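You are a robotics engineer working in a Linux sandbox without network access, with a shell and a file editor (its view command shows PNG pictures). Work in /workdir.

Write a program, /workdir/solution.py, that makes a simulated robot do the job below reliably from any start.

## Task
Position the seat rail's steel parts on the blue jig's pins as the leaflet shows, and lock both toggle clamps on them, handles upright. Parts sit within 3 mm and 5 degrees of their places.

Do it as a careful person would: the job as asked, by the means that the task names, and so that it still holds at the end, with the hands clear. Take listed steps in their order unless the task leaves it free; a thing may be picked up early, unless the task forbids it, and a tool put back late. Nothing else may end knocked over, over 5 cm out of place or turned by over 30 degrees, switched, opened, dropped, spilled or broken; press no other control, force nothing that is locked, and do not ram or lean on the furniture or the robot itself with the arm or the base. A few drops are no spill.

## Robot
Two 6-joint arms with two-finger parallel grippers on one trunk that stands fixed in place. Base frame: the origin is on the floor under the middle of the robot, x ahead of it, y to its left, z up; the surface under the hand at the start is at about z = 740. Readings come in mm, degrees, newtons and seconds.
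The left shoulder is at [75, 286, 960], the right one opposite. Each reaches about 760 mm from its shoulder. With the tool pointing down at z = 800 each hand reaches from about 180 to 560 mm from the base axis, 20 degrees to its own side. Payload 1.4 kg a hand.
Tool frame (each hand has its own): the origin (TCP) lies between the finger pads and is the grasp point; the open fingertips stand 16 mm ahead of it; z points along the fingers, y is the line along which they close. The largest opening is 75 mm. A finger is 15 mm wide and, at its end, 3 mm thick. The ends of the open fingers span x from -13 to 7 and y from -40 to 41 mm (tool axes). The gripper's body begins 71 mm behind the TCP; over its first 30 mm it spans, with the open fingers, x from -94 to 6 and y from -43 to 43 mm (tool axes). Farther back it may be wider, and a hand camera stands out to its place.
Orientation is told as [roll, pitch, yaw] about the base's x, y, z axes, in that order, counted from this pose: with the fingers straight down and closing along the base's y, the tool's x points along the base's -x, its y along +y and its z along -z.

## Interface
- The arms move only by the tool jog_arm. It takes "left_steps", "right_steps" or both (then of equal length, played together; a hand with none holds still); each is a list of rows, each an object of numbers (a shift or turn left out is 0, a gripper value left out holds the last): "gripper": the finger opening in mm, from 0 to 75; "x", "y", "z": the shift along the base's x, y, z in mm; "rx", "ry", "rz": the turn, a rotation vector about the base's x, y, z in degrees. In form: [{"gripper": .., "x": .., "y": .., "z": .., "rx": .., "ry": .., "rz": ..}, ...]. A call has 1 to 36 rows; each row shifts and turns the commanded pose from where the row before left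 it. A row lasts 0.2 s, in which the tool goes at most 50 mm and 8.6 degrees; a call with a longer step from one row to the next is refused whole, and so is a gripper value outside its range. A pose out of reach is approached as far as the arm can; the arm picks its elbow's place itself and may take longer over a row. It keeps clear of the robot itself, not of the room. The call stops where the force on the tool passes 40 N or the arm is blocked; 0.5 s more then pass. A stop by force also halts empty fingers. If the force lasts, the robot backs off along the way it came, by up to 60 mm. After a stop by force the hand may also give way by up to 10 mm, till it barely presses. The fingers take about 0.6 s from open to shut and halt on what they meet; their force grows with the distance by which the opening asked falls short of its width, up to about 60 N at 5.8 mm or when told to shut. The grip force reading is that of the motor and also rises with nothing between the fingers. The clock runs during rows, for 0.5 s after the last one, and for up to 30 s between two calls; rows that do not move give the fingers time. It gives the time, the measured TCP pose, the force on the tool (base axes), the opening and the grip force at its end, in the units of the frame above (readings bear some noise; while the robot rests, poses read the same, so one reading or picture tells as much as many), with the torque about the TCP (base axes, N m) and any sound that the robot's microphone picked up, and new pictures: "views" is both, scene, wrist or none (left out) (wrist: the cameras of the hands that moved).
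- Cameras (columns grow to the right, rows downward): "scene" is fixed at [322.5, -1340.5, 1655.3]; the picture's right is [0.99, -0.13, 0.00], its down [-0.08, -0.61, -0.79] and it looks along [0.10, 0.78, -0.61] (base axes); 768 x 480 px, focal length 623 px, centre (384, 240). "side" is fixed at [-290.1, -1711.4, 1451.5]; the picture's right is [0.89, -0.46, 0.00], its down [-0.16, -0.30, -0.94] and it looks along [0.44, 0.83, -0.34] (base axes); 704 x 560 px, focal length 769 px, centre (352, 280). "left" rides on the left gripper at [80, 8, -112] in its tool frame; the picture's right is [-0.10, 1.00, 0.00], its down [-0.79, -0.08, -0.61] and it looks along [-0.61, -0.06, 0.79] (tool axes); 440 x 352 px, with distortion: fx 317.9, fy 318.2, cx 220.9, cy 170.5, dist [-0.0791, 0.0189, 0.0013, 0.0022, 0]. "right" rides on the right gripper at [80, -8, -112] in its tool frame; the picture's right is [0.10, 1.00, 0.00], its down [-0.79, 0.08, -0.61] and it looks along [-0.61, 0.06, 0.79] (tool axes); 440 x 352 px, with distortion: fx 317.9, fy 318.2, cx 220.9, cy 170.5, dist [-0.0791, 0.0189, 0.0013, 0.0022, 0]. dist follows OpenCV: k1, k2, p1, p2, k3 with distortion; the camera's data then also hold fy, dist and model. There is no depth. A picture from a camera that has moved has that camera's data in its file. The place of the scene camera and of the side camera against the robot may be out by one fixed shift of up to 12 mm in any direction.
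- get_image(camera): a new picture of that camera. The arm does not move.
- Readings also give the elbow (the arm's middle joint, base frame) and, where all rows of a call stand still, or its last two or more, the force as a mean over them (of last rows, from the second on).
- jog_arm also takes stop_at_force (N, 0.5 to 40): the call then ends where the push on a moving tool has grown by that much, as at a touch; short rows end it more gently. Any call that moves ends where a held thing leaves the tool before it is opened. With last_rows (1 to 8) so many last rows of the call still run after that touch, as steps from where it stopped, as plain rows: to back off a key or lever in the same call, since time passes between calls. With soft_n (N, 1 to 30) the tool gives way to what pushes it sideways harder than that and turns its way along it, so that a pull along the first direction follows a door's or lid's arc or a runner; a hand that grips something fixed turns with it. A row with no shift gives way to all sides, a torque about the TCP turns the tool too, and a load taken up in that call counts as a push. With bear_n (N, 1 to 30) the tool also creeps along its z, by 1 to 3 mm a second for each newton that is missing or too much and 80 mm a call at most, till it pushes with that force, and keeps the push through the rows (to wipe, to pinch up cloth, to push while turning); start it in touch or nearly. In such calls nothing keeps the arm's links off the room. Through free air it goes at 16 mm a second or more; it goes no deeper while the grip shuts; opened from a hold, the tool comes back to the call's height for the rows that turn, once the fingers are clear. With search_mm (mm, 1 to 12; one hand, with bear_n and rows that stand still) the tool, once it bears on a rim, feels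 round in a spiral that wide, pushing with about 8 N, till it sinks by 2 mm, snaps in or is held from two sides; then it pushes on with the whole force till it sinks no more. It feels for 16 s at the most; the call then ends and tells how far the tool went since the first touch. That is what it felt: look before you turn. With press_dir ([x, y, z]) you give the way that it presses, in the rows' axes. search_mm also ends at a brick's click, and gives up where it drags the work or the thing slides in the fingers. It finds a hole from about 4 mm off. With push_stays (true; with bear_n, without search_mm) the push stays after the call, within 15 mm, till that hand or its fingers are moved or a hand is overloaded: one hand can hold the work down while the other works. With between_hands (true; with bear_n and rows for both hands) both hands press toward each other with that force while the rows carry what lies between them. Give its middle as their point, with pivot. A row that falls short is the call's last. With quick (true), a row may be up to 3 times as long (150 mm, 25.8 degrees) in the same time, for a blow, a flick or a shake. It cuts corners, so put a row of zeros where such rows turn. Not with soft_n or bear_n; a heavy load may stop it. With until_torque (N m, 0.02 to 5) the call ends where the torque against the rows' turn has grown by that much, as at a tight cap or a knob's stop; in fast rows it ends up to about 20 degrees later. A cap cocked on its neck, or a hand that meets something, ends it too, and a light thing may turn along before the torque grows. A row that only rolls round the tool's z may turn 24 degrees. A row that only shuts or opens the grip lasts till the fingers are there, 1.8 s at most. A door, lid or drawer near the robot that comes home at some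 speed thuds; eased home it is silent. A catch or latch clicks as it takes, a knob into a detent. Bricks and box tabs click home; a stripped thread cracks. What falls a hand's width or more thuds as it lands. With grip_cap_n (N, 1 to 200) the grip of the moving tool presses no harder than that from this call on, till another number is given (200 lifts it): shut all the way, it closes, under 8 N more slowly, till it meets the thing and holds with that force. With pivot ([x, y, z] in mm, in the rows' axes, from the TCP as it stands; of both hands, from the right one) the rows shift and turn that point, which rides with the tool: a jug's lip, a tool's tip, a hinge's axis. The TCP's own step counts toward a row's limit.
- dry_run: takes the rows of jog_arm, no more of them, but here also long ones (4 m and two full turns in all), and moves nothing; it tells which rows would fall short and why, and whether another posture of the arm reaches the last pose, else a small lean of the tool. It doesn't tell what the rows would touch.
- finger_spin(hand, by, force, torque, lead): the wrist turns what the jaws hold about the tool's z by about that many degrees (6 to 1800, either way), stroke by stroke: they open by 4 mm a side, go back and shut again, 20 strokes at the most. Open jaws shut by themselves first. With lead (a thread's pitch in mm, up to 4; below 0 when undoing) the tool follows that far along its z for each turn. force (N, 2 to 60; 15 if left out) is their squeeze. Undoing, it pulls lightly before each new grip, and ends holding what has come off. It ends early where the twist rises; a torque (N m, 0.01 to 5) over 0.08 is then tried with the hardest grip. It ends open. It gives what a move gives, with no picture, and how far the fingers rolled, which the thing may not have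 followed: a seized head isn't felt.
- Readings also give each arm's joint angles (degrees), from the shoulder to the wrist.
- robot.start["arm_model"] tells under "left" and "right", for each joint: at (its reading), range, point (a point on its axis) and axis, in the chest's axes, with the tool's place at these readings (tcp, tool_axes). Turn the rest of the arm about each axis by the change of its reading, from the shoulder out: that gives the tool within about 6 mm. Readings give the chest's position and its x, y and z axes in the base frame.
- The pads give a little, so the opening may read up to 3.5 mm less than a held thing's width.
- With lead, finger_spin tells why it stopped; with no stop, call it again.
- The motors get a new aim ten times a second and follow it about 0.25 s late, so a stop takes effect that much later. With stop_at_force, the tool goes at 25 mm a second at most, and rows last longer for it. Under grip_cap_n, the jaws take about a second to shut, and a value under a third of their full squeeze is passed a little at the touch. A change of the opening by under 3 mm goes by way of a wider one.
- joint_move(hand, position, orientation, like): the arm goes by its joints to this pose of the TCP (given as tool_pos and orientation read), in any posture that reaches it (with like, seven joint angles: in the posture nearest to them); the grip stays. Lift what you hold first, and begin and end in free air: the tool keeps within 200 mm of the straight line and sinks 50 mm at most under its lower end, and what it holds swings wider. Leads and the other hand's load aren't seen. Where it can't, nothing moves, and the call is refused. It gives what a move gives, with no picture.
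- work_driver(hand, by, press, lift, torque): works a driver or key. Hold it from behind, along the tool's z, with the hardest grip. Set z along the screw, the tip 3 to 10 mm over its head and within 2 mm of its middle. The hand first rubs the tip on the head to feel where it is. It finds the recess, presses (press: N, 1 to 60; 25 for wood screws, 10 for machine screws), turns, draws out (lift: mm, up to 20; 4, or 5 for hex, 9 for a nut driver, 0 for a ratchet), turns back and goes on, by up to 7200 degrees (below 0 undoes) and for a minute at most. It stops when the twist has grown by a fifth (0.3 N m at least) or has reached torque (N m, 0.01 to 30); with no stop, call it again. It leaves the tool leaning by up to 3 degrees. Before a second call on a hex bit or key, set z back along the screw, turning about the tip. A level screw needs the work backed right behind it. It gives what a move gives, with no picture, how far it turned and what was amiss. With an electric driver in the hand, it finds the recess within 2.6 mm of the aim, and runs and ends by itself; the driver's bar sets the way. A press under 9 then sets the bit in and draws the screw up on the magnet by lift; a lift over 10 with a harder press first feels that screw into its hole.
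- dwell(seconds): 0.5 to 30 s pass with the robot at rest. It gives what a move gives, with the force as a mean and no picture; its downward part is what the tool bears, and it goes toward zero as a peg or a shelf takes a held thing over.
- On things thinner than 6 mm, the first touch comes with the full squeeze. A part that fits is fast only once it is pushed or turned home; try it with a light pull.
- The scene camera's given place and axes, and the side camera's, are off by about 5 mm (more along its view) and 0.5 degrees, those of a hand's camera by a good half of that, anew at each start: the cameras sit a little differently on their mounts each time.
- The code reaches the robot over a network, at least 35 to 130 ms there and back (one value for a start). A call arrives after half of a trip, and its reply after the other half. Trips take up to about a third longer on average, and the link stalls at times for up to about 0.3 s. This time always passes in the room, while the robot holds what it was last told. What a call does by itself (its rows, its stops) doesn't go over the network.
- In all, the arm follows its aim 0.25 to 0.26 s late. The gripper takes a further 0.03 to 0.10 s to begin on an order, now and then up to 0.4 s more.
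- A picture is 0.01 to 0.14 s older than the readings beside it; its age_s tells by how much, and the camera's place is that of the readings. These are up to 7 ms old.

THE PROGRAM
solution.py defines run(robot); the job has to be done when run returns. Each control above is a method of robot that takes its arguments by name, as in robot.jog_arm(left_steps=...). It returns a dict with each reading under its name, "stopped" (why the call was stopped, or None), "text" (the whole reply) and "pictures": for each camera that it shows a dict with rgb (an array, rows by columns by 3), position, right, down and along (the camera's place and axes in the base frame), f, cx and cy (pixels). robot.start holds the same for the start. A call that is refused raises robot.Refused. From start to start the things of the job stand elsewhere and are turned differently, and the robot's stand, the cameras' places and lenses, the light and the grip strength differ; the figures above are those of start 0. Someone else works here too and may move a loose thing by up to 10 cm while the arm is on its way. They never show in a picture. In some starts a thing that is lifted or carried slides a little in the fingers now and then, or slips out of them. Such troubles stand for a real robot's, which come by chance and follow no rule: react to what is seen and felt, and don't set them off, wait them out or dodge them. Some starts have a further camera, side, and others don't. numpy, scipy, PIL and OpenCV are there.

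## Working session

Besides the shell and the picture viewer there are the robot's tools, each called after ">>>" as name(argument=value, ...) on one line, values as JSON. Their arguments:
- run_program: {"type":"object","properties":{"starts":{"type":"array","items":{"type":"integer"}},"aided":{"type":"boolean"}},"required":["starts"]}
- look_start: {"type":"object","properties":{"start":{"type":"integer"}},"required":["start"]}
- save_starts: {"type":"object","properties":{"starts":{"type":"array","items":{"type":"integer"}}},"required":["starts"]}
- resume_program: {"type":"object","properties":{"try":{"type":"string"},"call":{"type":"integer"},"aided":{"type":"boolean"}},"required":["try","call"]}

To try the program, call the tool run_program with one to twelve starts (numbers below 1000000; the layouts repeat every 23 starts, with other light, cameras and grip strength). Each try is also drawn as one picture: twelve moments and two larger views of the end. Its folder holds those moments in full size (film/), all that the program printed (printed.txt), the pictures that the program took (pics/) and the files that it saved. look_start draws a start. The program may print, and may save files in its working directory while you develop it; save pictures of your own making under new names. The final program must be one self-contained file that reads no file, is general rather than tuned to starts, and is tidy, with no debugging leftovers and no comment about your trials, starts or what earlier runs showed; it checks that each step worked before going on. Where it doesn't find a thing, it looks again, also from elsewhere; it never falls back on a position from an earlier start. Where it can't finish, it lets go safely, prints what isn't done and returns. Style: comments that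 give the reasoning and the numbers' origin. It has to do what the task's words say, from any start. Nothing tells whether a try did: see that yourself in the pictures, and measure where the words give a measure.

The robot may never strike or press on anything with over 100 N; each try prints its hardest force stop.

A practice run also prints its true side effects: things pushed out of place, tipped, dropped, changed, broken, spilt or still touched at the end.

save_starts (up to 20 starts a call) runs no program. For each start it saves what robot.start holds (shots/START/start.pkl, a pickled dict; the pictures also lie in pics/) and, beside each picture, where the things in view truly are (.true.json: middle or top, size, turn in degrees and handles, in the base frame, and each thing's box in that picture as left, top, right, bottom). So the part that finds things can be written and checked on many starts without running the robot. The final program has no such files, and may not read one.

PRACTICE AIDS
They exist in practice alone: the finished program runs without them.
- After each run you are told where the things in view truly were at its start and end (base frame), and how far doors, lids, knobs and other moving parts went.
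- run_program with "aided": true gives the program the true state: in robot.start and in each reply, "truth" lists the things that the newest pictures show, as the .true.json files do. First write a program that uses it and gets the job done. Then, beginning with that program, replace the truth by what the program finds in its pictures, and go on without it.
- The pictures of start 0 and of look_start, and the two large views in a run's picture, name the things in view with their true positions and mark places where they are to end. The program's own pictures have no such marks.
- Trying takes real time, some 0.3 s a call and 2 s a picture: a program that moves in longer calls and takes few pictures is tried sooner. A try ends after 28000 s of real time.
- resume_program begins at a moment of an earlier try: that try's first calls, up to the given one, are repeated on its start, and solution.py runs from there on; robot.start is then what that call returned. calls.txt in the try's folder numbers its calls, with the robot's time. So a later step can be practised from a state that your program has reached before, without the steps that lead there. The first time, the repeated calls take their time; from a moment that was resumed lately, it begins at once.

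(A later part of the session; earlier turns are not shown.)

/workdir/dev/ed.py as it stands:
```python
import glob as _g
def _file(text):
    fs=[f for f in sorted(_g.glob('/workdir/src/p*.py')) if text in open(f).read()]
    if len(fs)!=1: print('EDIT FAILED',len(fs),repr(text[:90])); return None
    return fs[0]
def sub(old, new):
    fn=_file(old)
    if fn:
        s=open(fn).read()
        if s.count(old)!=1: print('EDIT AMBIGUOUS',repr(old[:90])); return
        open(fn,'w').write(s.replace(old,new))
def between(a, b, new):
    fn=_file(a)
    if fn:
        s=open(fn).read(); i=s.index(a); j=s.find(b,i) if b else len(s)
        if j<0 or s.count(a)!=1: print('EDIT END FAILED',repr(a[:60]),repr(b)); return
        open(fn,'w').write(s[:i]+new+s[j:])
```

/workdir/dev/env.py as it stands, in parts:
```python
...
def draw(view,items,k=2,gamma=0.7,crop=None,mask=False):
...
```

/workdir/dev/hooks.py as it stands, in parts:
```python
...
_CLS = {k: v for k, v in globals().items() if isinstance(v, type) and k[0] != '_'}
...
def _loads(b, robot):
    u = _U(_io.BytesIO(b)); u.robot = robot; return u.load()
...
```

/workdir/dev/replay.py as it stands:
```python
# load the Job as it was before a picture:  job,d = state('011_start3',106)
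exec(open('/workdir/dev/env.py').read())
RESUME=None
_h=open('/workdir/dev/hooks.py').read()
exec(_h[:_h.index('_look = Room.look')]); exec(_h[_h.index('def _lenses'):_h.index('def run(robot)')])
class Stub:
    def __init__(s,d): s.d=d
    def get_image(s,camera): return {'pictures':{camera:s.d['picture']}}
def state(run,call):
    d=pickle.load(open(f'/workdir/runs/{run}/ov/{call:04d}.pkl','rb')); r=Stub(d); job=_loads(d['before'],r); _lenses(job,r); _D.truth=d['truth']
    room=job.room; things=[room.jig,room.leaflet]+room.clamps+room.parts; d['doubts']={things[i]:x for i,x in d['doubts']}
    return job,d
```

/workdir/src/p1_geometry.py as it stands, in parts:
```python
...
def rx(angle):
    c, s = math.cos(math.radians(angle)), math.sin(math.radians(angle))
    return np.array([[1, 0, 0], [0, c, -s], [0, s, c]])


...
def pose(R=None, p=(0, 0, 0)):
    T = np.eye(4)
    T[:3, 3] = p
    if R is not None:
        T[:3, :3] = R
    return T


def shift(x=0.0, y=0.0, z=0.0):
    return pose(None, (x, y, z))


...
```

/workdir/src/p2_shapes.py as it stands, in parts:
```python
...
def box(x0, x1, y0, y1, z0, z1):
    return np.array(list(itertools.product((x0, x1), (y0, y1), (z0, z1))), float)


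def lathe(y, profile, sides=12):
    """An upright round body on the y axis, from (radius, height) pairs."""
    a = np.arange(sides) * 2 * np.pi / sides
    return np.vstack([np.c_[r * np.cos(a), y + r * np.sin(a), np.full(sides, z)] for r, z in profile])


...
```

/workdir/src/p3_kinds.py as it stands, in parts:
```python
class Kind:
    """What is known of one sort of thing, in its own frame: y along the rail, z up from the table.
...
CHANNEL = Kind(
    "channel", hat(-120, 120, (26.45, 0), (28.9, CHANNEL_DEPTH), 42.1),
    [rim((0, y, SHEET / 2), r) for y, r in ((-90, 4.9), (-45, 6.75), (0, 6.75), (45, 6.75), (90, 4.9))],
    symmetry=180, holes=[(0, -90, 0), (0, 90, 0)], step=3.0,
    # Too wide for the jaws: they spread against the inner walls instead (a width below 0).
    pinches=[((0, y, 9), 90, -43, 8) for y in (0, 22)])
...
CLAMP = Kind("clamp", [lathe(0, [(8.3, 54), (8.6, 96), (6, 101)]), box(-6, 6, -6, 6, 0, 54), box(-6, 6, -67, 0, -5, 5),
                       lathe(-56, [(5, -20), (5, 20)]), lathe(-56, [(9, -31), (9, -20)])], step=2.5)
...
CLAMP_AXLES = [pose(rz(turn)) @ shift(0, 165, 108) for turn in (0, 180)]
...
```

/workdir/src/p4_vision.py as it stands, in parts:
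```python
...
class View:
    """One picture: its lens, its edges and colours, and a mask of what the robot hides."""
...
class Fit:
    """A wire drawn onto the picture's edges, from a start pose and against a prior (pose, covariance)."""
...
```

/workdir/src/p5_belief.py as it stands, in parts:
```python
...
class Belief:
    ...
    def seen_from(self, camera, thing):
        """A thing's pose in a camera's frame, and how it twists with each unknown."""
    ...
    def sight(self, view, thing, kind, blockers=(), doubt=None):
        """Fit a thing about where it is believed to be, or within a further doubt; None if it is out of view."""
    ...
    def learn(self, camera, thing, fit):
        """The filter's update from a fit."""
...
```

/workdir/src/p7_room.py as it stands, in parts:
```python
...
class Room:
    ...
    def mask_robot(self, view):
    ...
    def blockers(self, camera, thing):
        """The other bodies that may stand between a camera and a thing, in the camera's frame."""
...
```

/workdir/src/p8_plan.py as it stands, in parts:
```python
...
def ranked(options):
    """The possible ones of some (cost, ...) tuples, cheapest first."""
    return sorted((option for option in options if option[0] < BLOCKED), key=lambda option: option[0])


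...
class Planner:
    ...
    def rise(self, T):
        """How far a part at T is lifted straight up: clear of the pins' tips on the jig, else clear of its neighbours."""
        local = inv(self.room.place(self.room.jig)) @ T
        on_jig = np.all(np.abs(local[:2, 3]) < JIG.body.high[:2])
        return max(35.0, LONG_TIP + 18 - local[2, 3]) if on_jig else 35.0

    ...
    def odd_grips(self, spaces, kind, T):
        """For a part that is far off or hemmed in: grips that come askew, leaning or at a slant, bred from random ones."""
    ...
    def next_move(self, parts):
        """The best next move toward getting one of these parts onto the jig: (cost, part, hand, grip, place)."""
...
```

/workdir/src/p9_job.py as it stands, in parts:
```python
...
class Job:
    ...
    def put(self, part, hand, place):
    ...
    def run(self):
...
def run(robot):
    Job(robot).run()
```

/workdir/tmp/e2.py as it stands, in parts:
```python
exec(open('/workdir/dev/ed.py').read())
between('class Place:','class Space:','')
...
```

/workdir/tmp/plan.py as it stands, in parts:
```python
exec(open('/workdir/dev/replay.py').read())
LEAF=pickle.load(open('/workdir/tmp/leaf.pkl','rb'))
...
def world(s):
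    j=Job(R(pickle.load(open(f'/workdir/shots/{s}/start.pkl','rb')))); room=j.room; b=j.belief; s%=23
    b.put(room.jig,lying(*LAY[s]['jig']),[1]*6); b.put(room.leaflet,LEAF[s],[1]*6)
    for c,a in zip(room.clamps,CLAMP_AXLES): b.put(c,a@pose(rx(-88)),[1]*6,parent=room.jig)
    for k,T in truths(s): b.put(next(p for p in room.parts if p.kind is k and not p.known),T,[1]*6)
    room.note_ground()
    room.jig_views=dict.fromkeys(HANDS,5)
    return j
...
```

```bash
cd /workdir; export OMP_NUM_THREADS=1; cat > tmp/p.py <<'E'
import sys; sys.argv=sys.argv[:1]
exec(open('/workdir/tmp/plan.py').read())
import cProfile,pstats
j=world(0); p=[p for p in j.room.parts if p.kind is CHANNEL]
cProfile.run('j.planner.next_move(p)','/tmp/prof'); pstats.Stats('/tmp/prof').sort_stats('cumtime').print_stats(18)
E
python3 tmp/p.py | cut -c1-150 | tail -24; sed -n '/^class Planner/,/def swing/p' src/p8*
```

```text
   Ordered by: cumulative time
   List reduced from 188 to 18 due to restriction <18>

   ncalls  tottime  percall  cumtime  percall filename:lineno(function)
        1    0.000    0.000  108.854  108.854 {built-in method builtins.exec}
        1    0.000    0.000  108.853  108.853 <string>:1(<module>)
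        1    0.000    0.000  108.853  108.853 /workdir/src/p8_plan.py:200(next_move)
        4    0.004    0.001  108.851   27.213 /workdir/src/p8_plan.py:220(moves)
        3    0.265    0.088   92.565   30.855 /workdir/src/p8_plan.py:178(odd_grips)
     5160    0.275    0.000   92.223    0.018 /workdir/src/p8_plan.py:182(trial)
     3186    0.430    0.000   88.605    0.028 /workdir/src/p8_plan.py:169(stance)
     4193    0.818    0.000   86.832    0.021 /workdir/src/p8_plan.py:92(cost)
    14870    8.169    0.001   63.044    0.004 /workdir/src/p8_plan.py:78(gaps)
    31/20    0.001    0.000   29.561    1.478 {built-in method builtins.sorted}
    16/10    0.000    0.000   29.561    2.956 /workdir/src/p8_plan.py:6(ranked)
  153/108    0.001    0.000   29.561    0.274 /workdir/src/p8_plan.py:8(<genexpr>)
        2    0.000    0.000   28.002   14.001 /workdir/src/p8_plan.py:204(<genexpr>)
    21728    0.734    0.000   26.329    0.001 /workdir/src/p5_belief.py:80(joints)
   108283    5.818    0.000   24.320    0.000 /workdir/src/p2_shapes.py:67(distance)
    51936    5.110    0.000   24.128    0.000 /workdir/src/p5_belief.py:69(tool)
     4086    0.033    0.000   17.633    0.004 {built-in method builtins.min}
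     1476    0.040    0.000   14.187    0.010 /workdir/src/p8_plan.py:192(<genexpr>)


class Planner:
    """Chooses grips, places to set a part down on the way, and places to look from."""

    DETOUR = 6.0  # setting a part down and taking it anew is worth it only to avoid a very tight or stretched move
    TIGHT = 8.0  # a grip that costs more has under 2 mm or 2 degrees to spare, or is far from plain
    SPACING = 15.0  # between a part that is set down and its neighbours
    SPOTS = np.array([lying(*spot) for spot in RANDOM.uniform((200, -560, 0), (640, 560, 360), (12000, 3))])

    def __init__(self, room):
        self.room, self.belief = room, room.belief

    def pose_of(self, place):
        return self.room.place(place.jig) @ place.pose

    def rise(self, T):
        """How far a part at T is lifted straight up: clear of the pins' tips on the jig, else clear of its neighbours."""
        local = inv(self.room.place(self.room.jig)) @ T
        on_jig = np.all(np.abs(local[:2, 3]) < JIG.body.high[:2])
        return max(35.0, LONG_TIP + 18 - local[2, 3]) if on_jig else 35.0

    def stance(self, space, kind, T, grip, taking):
        """The cost of taking or leaving a part at T with a grip, with the way out from there."""
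        tool, way = (grip.coming, grip.way) if taking else (grip.pose, UP)
        frames = [T @ shift(*way * height) for height in np.linspace(0, self.rise(T), 5)]
        cost = space.cost([frame @ tool for frame in frames], hand_balls(grip.wide if taking else grip.free))
        if cost < BLOCKED and way[2] < 0.99:  # at a slant, the part itself may meet something
            cost = max(cost, space.cost([frame @ tool for frame in frames[2:]], balls(carry(inv(tool), kind.skin), 0)))
        return cost

    def odd_grips(self, spaces, kind, T):
        """For a part that is far off or hemmed in: grips that come askew, leaning or at a slant, bred from random ones."""
        choices = [(hand, *pinching) for hand in HANDS for pinching in pinchings(kind)]

        def trial(choice, genes):
            (hand, pinch, turn), genes = choice, genes.clip(-1, 1)
            grip = Grip.shaped(kind, pinch, turn, *(genes * (45, pinch[3], pinch[3] / 2, 60, 2) + (9, 0, 0, 0, 2)))
            spare = leeway(self.belief.joints(hand, T @ grip.coming))
            if spare < 1:
                return BLOCKED + Space.FAR - spare, choice, genes, grip
            cost = self.stance(spaces[hand], kind, T, grip, True) if grip.fits(kind) else 2 * BLOCKED
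            return cost + grip.cost * (1 if cost < BLOCKED else 0.1), choice, genes, grip

        # Each choice keeps its own best, so that a near miss doesn't crowd out the others.
        best = [min((trial(choice, RANDOM.uniform(-1, 1, 5)) for _ in range(40)), key=lambda entry: entry[0]) for choice in choices]
        for kept, stride in ((12, 0.5), (8, 0.4), (5, 0.25), (3, 0.15), (3, 0.08)):
            best = sorted(best, key=lambda entry: entry[0])[:kept]
            for k, _ in itertools.product(range(len(best)), range(40)):
                _, choice, genes, _ = best[k]
                best[k] = min(best[k], trial(choice, genes + RANDOM.normal(0, stride, 5) * (RANDOM.random(5) < 0.5)), key=lambda entry: entry[0])
        return [(cost, choice[0], grip) for cost, choice, _, grip in ranked(best)]

    def next_move(self, parts):
        """The best next move toward getting one of these parts onto the jig: (cost, part, hand, grip, place)."""
        room = self.room
        for odd in (False, True):
            moves = ranked(move for part in parts for move in self.moves(part, odd))
            if moves:
                return moves[0]
        # Other loose parts may be in the way. Then one of them is laid aside first.
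        for part in [part for part in parts if part.parent not in HANDS]:
            others = [other for other in room.loose() if other is not part]
            for _, _, _, grip, place in self.moves(part, True, ignore=others):
                there, hand = self.pose_of(place), hand_balls(grip.wide)
                needed = np.vstack([carry_balls(room.place(part) @ grip.coming, hand), carry_balls(there @ grip.pose, hand),
                                    balls(carry(there, part.kind.skin), self.SPACING - 5)])
                for other in others:
                    if clearance(other.kind.body, room.place(other), needed) < 5:
                        for move in self.moves(other, True, aside=needed):
                            return move
        raise Setback(f"no way to move the {parts[0].kind.name} is within reach")

    def moves(self, part, odd, ignore=(), aside=None):
        """The best move of a part, if it has one: to its place, or else, or if it is to go aside from a cloud, on the table."""
        room, kind, here = self.room, part.kind, self.room.place(part)
        spaces = {hand: Space(room, hand, skip=[part, *ignore]) for hand in HANDS}
        plain = [(hand, grip) for hand in HANDS for grip in GRIPS[kind]]
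        if part.parent in HANDS:
            starts = [(0.0, part.parent, Grip(inv(here) @ self.belief.tool(part.parent), part.grip.width))]
        else:
            starts = ranked((grip.cost + self.stance(spaces[hand], kind, here, grip, True), hand, grip) for hand, grip in plain)
            if odd:
                starts = ranked(starts + self.odd_grips(spaces, kind, here))
        if not (starts and (odd or starts[0][0] < self.TIGHT)):
            return []

        def finish(hand, grip, turns):
            goals = [Place(place.pose @ turn, place.jig, place.through) for place in room.vacant(kind) for turn in turns]
            return min(((self.stance(spaces[hand], kind, self.pose_of(goal), grip, False), goal) for goal in goals), key=lambda end: end[0])

        # The plain grips come in each of the part's symmetric turns, so one turn of a place will do for them.
        ends = {(hand, grip): finish(hand, grip, kind.turns[:1]) for hand, grip in plain}
        options, to_go = [], np.array([cost for cost, _ in ends.values()])
        for cost, hand, grip in starts if aside is None else []:
            more, goal = ends.get((hand, grip)) or finish(hand, grip, kind.turns)
            options.append((cost + more, hand, grip, goal))
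        if not any(option[0] < starts[0][0] + self.DETOUR + to_go.min() for option in options):
            options += self.detours(part, spaces, starts, plain, to_go, *self.free_spots(part, ignore, aside))
        return [(cost, part, *rest) for cost, *rest in ranked(options)[:1]]

    def detours(self, part, spaces, starts, plain, ends, spots, crowding):
        """A move to a spot on the table from which other grips, by way of one more spot at most, get the part to its place."""
        kind, here, grips = part.kind, self.room.place(part), [start[1:] for start in starts] + plain
        # The cost of each grip at each spot is guessed from its reach, and worked out when the best chain needs it.
        spare = np.array([leeway(inverse(hand, spots @ grip.pose)) for hand, grip in grips])
        table, exact = np.where(spare > 0, 3 + 6 * np.exp(-spare.clip(0) / 8), BLOCKED), np.zeros(spare.shape, bool)
        first, own = (np.array(costs)[:, None] for costs in ([start[0] for start in starts], [grip.cost for _, grip in plain]))
        halt = self.DETOUR * (1 + 2 * crowding) + np.linalg.norm(spots[:, :3, 3] - here[:3, 3], axis=1) / 300
        for rounds in range(400 if len(spots) else 0):
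            guess = table + ~exact * (rounds / 100)  # ever less hope in the untried
            lay, take = guess[:len(starts)] + halt, guess[len(starts):]
            last = own + take + ends[:, None]
            second = take + halt + last.min(0)
            onward = own + take + np.minimum(ends, second.min(1))[:, None]
            total = first + lay + onward.min(0)
            start, spot = np.unravel_index(total.argmin(), total.shape)
            if total[start, spot] >= BLOCKED:
                break
            k = onward[:, spot].argmin()
            chain = [(start, spot), (len(starts) + k, spot)]
            if second[k].min() < ends[k]:
                chain += [(len(starts) + k, second[k].argmin()), (len(starts) + last[:, second[k].argmin()].argmin(), second[k].argmin())]
            link = next((link for link in chain if not exact[link]), None)
            if link is None:
                return [(total[start, spot], *grips[start], Place(spots[spot]))]
            hand, grip = grips[link[0]]
            table[link], exact[link] = self.stance(spaces[hand], kind, spots[link[1]], grip, link[0] >= len(starts)), True
        return []

    def free_spots(self, part, ignore, aside):
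        """Poses on the table that are clear of a cloud and of all but the ignored things, and how many of those lie on each."""
        room, body = self.room, part.kind.body
        skin, spots = part.kind.skin[::3], self.SPOTS
        # A part may overhang the known table a little.
        corners = (inv(room.place(room.jig)) @ spots @ np.c_[0.7 * box(*np.c_[body.low, body.high].flat), np.ones(8)].T)[:, :2]
        spots = spots[((corners > room.ground[0, :, None]) & (corners < room.ground[1, :, None])).all((1, 2))]

        def touch(other, T):
            local = inv(T) @ spots
            near = other.distance(local[:, :3, 3]) < body.radius + 2 * self.SPACING
            points = local[near, :3] @ np.c_[skin, np.ones(len(skin))].T
            near[near] = [other.distance(cloud.T).min() < self.SPACING for cloud in points]
            return near

        for solid in room.solids(skip=[part, *ignore]):
            spots = spots[~touch(*solid)]
        spots = spots[:1500]
        if aside is not None:
            spots = spots[[clearance(body, spot, aside) > self.SPACING for spot in spots]]
        return spots, sum(touch(other.kind.body, room.place(other)) for other in ignore)

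    def swing(self, clamp, axle):
```

```bash
cd /workdir; cat > tmp/e3.py <<'E'
exec(open('/workdir/dev/ed.py').read())
sub('''            if odd:
                starts = ranked(starts + self.odd_grips(spaces, kind, here))
        if not (starts and (odd or starts[0][0] < self.TIGHT)):
            return []
''','''            if not (starts and starts[0][0] < self.TIGHT):
                starts = ranked(starts + self.odd_grips(spaces, kind, here)) if odd else []
        if not starts:
            return []
''')
sub('''        frames = [T @ shift(*way * height) for height in np.linspace(0, self.rise(T), 5)]''','''        frames = [T @ shift(*way * height) for height in np.linspace(0, self.rise(T), int(self.rise(T) / 17) + 1)]''')
sub('for frame in frames[2:]]','for frame in frames[1:]]')
sub('np.c_[0.7 * box(','np.c_[0.5 * box(')
E
python3 tmp/e3.py; cat dev/lg; grep -n "lock" runs/012_start1/dev.txt | head; W=220 dev/lg 012_start1 400 500 | tail -90
```

```text
#!/bin/bash
# lg RUN FROM TO [exclude regex]
awk -v a=${2:-0} -v b=${3:-99999} '{ if (match($0,/^\[ *[0-9]+/)) n=substr($0,2,RLENGTH-1)+0; if (n>=a && n<=b) print }' /workdir/runs/$1/dev.txt | grep -v -E "${4:-nudge|travel|look_at|survey|slide|settle}" | sed -E 's/ \([0-9]+ calls, cpu [0-9]\.[0-9]\)//; s/sag\[.*//; s/ +/ /g; s/\[ /[/g; s/\. / /g; s/ [0-9]+s\]/]/' | cut -c1-${W:-170}
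528:[ 377    856s] lock clamp
563:[ 407    906s] lock SETBACK stopped in row 3 (right hand): the force on the tool passed its limit at 40 N (the readings are from after the stop); the commanded pose is now the measured one
565:[ 407    906s] lock clamp
606:[ 443    968s] lock clamp
[407] !! stopped in row 3 (right hand): the force on the tool passed its limit at 40 N (the readings are from after the stop); the commanded pose is now the measured one | stops so far: 1, the hardest at 40 N / stopped i
[407] lock SETBACK stopped in row 3 (right hand): the force on the tool passed its limit at 40 N (the readings are from after the stop); the commanded pose is now the measured one
[407] back_off
[407] lock clamp
[409] look right: clamp NOFIT
[411] look right: clamp NOFIT
[413] look right: clamp NOFIT
[415] look right: jig q0.48 sh0.1 s24
[423] grip 13.0 -> 12.8 0.2N
[440] grip 31.0 -> 30.7 0.1N
[443] look right: jig q0.53 sh0.0 s1; clamp q0.46 sh0.9 s4 angle -0.7 true [-0.0, 88.0]
[443] lock clamp
[445] look right: jig q0.73 sh0.1 s4; clamp q0.51 sh0.9 s3 angle 88.1 true [88.0, -0.0]
[447] look right: jig q0.66 sh0.1 s6
[456] grip 13.0 -> 16.7 25.5N
[473] grip 31.0 -> 30.8 0.1N
[476] look right: jig q0.66 sh0.0 s2; clamp q0.52 sh0.9 s2 angle 0.3 true [-0.0, -0.0]
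```

```bash
cd /workdir; python3 dev/ov.py 012_start1 3 379 445 447 443 476 409 && echo ok; cat dev/replay.py dev/ov.py; cat runs/012_start1/printed.txt | tail -48 | paste -sd'|'
```

```text
ok
# load the Job as it was before a picture:  job,d = state('011_start3',106)
exec(open('/workdir/dev/env.py').read())
RESUME=None
_h=open('/workdir/dev/hooks.py').read()
exec(_h[:_h.index('_look = Room.look')]); exec(_h[_h.index('def _lenses'):_h.index('def run(robot)')])
class Stub:
    def __init__(s,d): s.d=d
    def get_image(s,camera): return {'pictures':{camera:s.d['picture']}}
def state(run,call):
    d=pickle.load(open(f'/workdir/runs/{run}/ov/{call:04d}.pkl','rb')); r=Stub(d); job=_loads(d['before'],r); _lenses(job,r); _D.truth=d['truth']
    room=job.room; things=[room.jig,room.leaflet]+room.clamps+room.parts; d['doubts']={things[i]:x for i,x in d['doubts']}
    return job,d
import sys,cv2,numpy as np
run=sys.argv[1]; cols=int(sys.argv[2]); ims=[]
for n in sys.argv[3:]:
    r=run
    if ':' in n: r,n=n.split(':')
    im=cv2.imread(f'/workdir/runs/{r}/ov/{int(n):04d}.jpg')
    im=cv2.resize(im[:610],(int(1560/cols),int(1560/cols*610/880)),interpolation=cv2.INTER_AREA) if im.shape[1]==880 else cv2.resize(im,(int(1560/cols),int(1560/cols*610/880)),interpolation=cv2.INTER_AREA)
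    cv2.putText(im,n,(5,20),0,0.7,(0,255,255),2); ims.append(im)
while len(ims)%cols: ims.append(ims[0]*0)
cv2.imwrite('/workdir/tmp/ov.png',np.vstack([np.hstack(ims[i:i+cols]) for i in range(0,len(ims),cols)]))
80 81.7 80.8|72 73.7 81.0|64 65.8 81.1|56 57.9 80.8|48 49.5 80.2|40 41.2 80.4|32 33.2 80.3|24 24.5 79.6|16 16.3 79.3|8 8.5 79.1|4 4.5 79.2|1 0.6 78.7|-2 -0.5 79.0|-5 -1.0 79.4|Trying again: stopped in row 3 (right hand): the force on the tool passed its limit at 40 N (the readings are from after the stop); the commanded pose is now the measured one|80 77.1 78.1|72 69.6 78.6|64 61.7 78.7|56 54.1 77.4|48 45.1 77.4|40 37.7 78.5|32 29.3 79.3|24 22.5 74.7|16 18.0 74.2|8 14.1 76.6|4 12.8 76.9|1 11.1 77.7|-2 10.9 78.2|-5 10.3 78.5|-8 7.6 78.4|-11 6.9 78.3|80 81.8 80.9|72 73.6 80.9|64 65.9 80.9|56 57.5 80.3|48 49.8 79.4|40 41.3 78.6|32 33.5 78.7|24 25.9 78.5|16 18.0 78.3|8 9.4 77.7|4 7.0 78.0|1 4.1 77.7|-2 0.3 77.7|-5 -0.7 77.7|-8 -1.1 77.6|-11 -1.5 77.6|END calls 477 clock 1029 cpu 227 real 1497
```

View /workdir/tmp/ov.png

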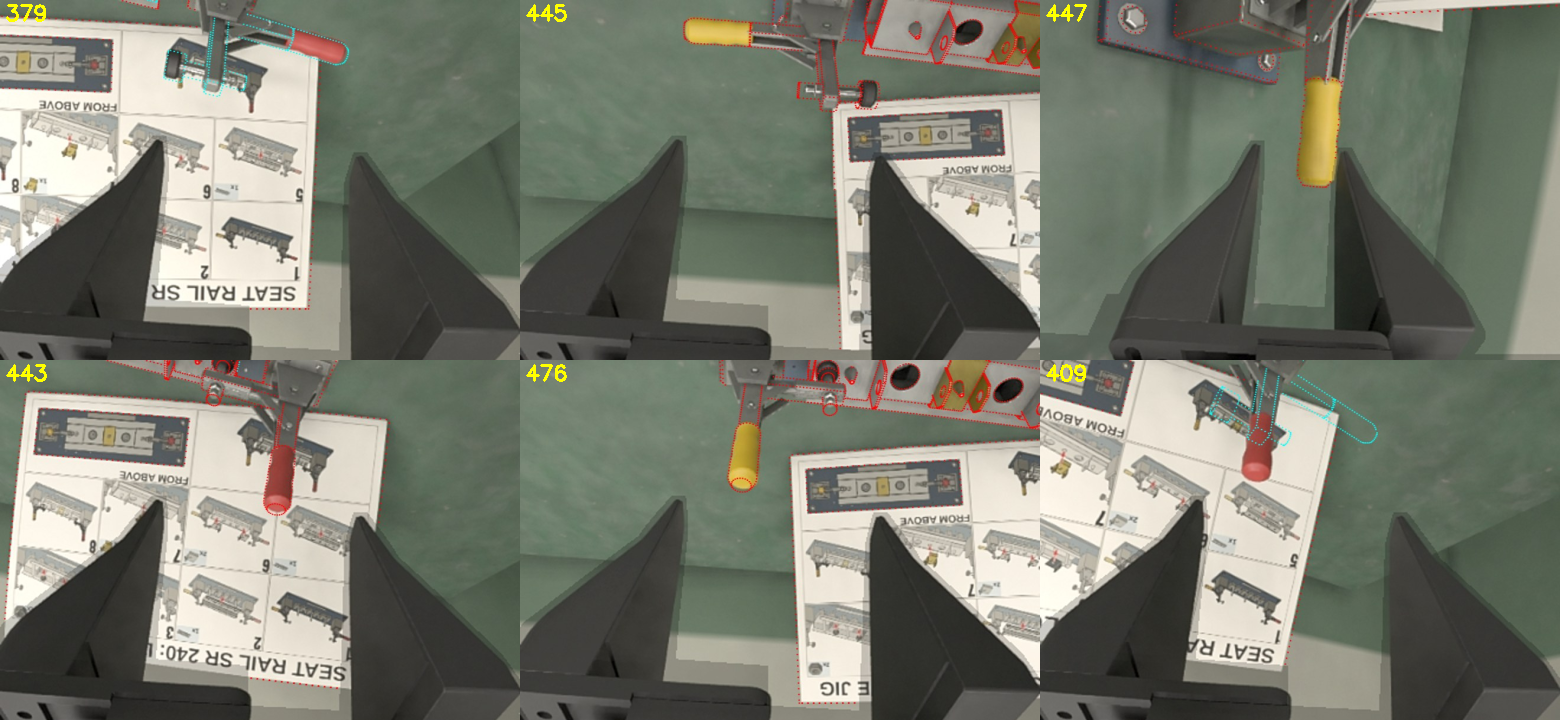

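```bash
cd /workdir; export OMP_NUM_THREADS=1; cat > tmp/c.py <<'E'
exec(open('/workdir/dev/replay.py').read())
import pickle
def load(run,call):
    d=pickle.load(open(f'/workdir/runs/{run}/ov/{call:04d}.pkl','rb')); job=_loads(d['before'],Stub(d)); return job,d
_CLS.setdefault('Place',Place)
ims=[]
for call,ci,ang in ((445,1,88),(447,1,88),(443,0,0),(476,1,0),(409,0,0),(413,0,0)):
    job,d=load('012_start1',call); room=job.room; b=job.belief; v=View('right',d['picture']); room.mask_robot(v); c=room.clamps[ci]
    b.put(c,CLAMP_AXLES[ci]@pose(rx(-ang)),[.3,.3,.3,.5,.2,.2],parent=room.jig)
    for t in [room.jig]+room.parts:
        f=b.sight(v,t,t.kind,room.blockers('right',t))
        if f and f.good: b.learn('right',t,f)
    f=b.sight(v,c,CLAMP,room.blockers('right',c)); print(call,f.quality,f.share,f.surprise)
    a=draw(v,[(CLAMP,f.pose)],k=4,gamma=.6,crop=520); 
    ims.append(a)
cv2.imwrite('/workdir/tmp/ov.png',np.vstack([np.hstack(ims[:3]),np.hstack(ims[3:])])[...,::-1])
E
python3 tmp/c.py
```

```text
445 0.5174793325175528 0.9057750759878419 3.0293824123744324
447 0.4875691802348226 0.3375053717232488 3.297158612134086
443 0.45061525217930254 0.8660704177516133 4.585307804947377
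476 0.5208684596273039 0.9322033898305084 2.38076741498705
409 0.5141529734814481 0.4377043596730245 1.285062915582143
413 0.5500127958227295 0.3726027397260274 4.784729017607852
```

View /workdir/tmp/ov.png

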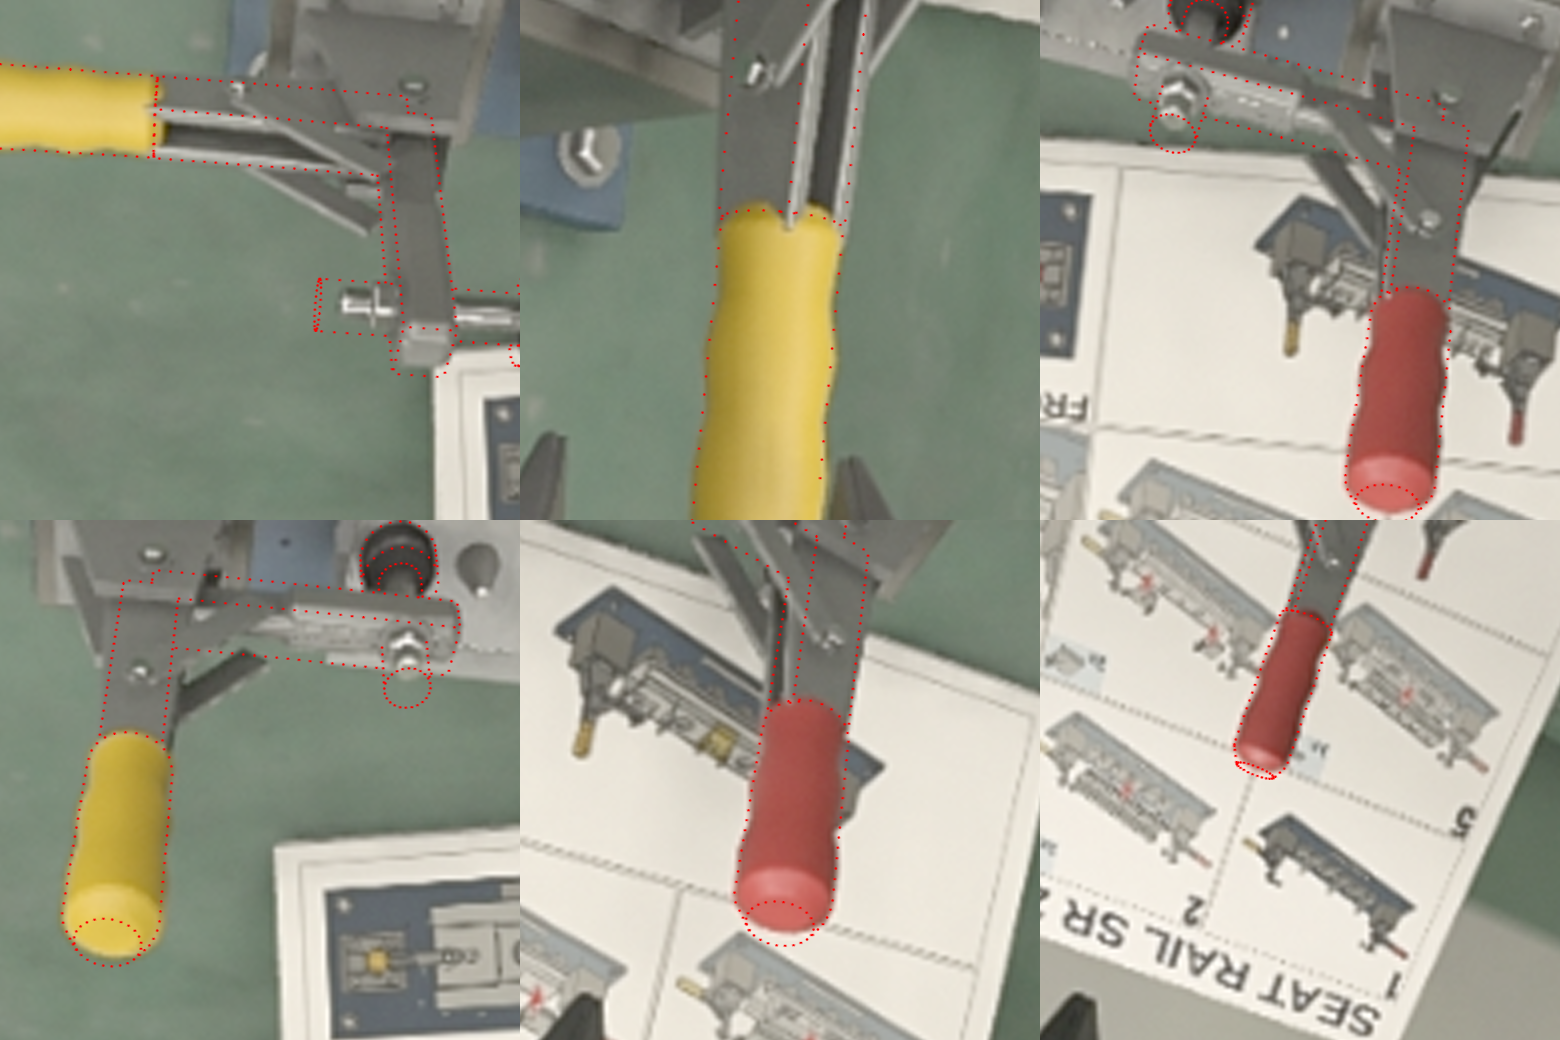

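```bash
cd /workdir; export OMP_NUM_THREADS=1; cat > tmp/c2.py <<'E'
exec(open('/workdir/tmp/c.py').read().split('ims=[]')[0])
data=[]
for call,ci,ang in ((445,1,88),(447,1,88),(443,0,0),(476,1,0),(409,0,0),(413,0,0),(379,0,88),(411,0,0)):
    job,d=load('012_start1',call); room=job.room; b=job.belief; v=View('right',d['picture']); room.mask_robot(v); c=room.clamps[ci]
    b.put(c,CLAMP_AXLES[ci]@pose(rx(-ang)),[.3,.3,.3,.5,.2,.2],parent=room.jig)
    for t in [room.jig]+room.parts:
        f=b.sight(v,t,t.kind,room.blockers('right',t))
        if f and f.good: b.learn('right',t,f)
    T,J=b.seen_from('right',c); data.append((v,T,J@b.P@J.T+np.diag([.3]*3+[.1]*3)**2,room.blockers('right',c)))
P=dict(r0=7.9,r1=8.2,z0=54,z1=96,z2=99,r2=6,lx=6.5,ly=6.5,l0=9,ax=4.5,az=4.5,ay=-65,a0=-14,sy=-56,sr=2.8,st=15,pr=8.5,p0=-31,p1=-21)
def make(P):
    g=type('o',(),P)
    return Kind('c',[lathe(0,[(g.r0,g.z0),(g.r1,g.z1),(g.r2,g.z2)]),box(-g.lx,g.lx,-g.ly,g.ly,g.l0,g.z0),box(-g.ax,g.ax,g.ay,g.a0,-g.az,g.az),lathe(g.sy,[(g.sr,g.p1),(g.sr,g.st)]),lathe(g.sy,[(g.pr,g.p0),(g.pr,g.p1)])],step=2.5)
def ev(P):
    k=make(P); return [Fit(v,k,T,T,C,bl).quality for v,T,C,bl in data]
best=np.mean(ev(P)); print(best)
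for st in (1,.5,.3):
    for n in P:
        if n in('l0','a0'): continue
        for sg in (1,-1):
            for _ in range(3):
                Q=dict(P); Q[n]+=sg*st; q=np.mean(ev(Q))
                if q>best+.001: P,best=Q,q
                else: break
    print(best,{k:round(v,1) for k,v in P.items()})
print(np.array(ev(P)))
E
python3 tmp/c2.py
```

```text
0.5736357315542538
0.6191073977692325 {'r0': 7.9, 'r1': 8.2, 'z0': 53, 'z1': 96, 'z2': 99, 'r2': 5, 'lx': 6.5, 'ly': 6.5, 'l0': 9, 'ax': 6.5, 'az': 4.5, 'ay': -65, 'a0': -14, 'sy': -55, 'sr': 2.8, 'st': 15, 'pr': 8.5, 'p0': -30, 'p1': -22}
0.6503436584138302 {'r0': 7.4, 'r1': 8.7, 'z0': 53, 'z1': 96, 'z2': 98.5, 'r2': 5, 'lx': 6.5, 'ly': 7.0, 'l0': 9, 'ax': 6.5, 'az': 4.5, 'ay': -64.5, 'a0': -14, 'sy': -55, 'sr': 2.3, 'st': 15, 'pr': 8.5, 'p0': -30, 'p1': -22}
0.6558951895996632 {'r0': 7.4, 'r1': 8.7, 'z0': 53, 'z1': 96, 'z2': 98.5, 'r2': 5, 'lx': 6.2, 'ly': 7.0, 'l0': 9, 'ax': 6.5, 'az': 4.5, 'ay': -64.5, 'a0': -14, 'sy': -55, 'sr': 2.3, 'st': 15, 'pr': 8.5, 'p0': -30, 'p1': -22}
[0.7 0.6 0.6 0.6 0.7 0.8 0.7 0.7]
```

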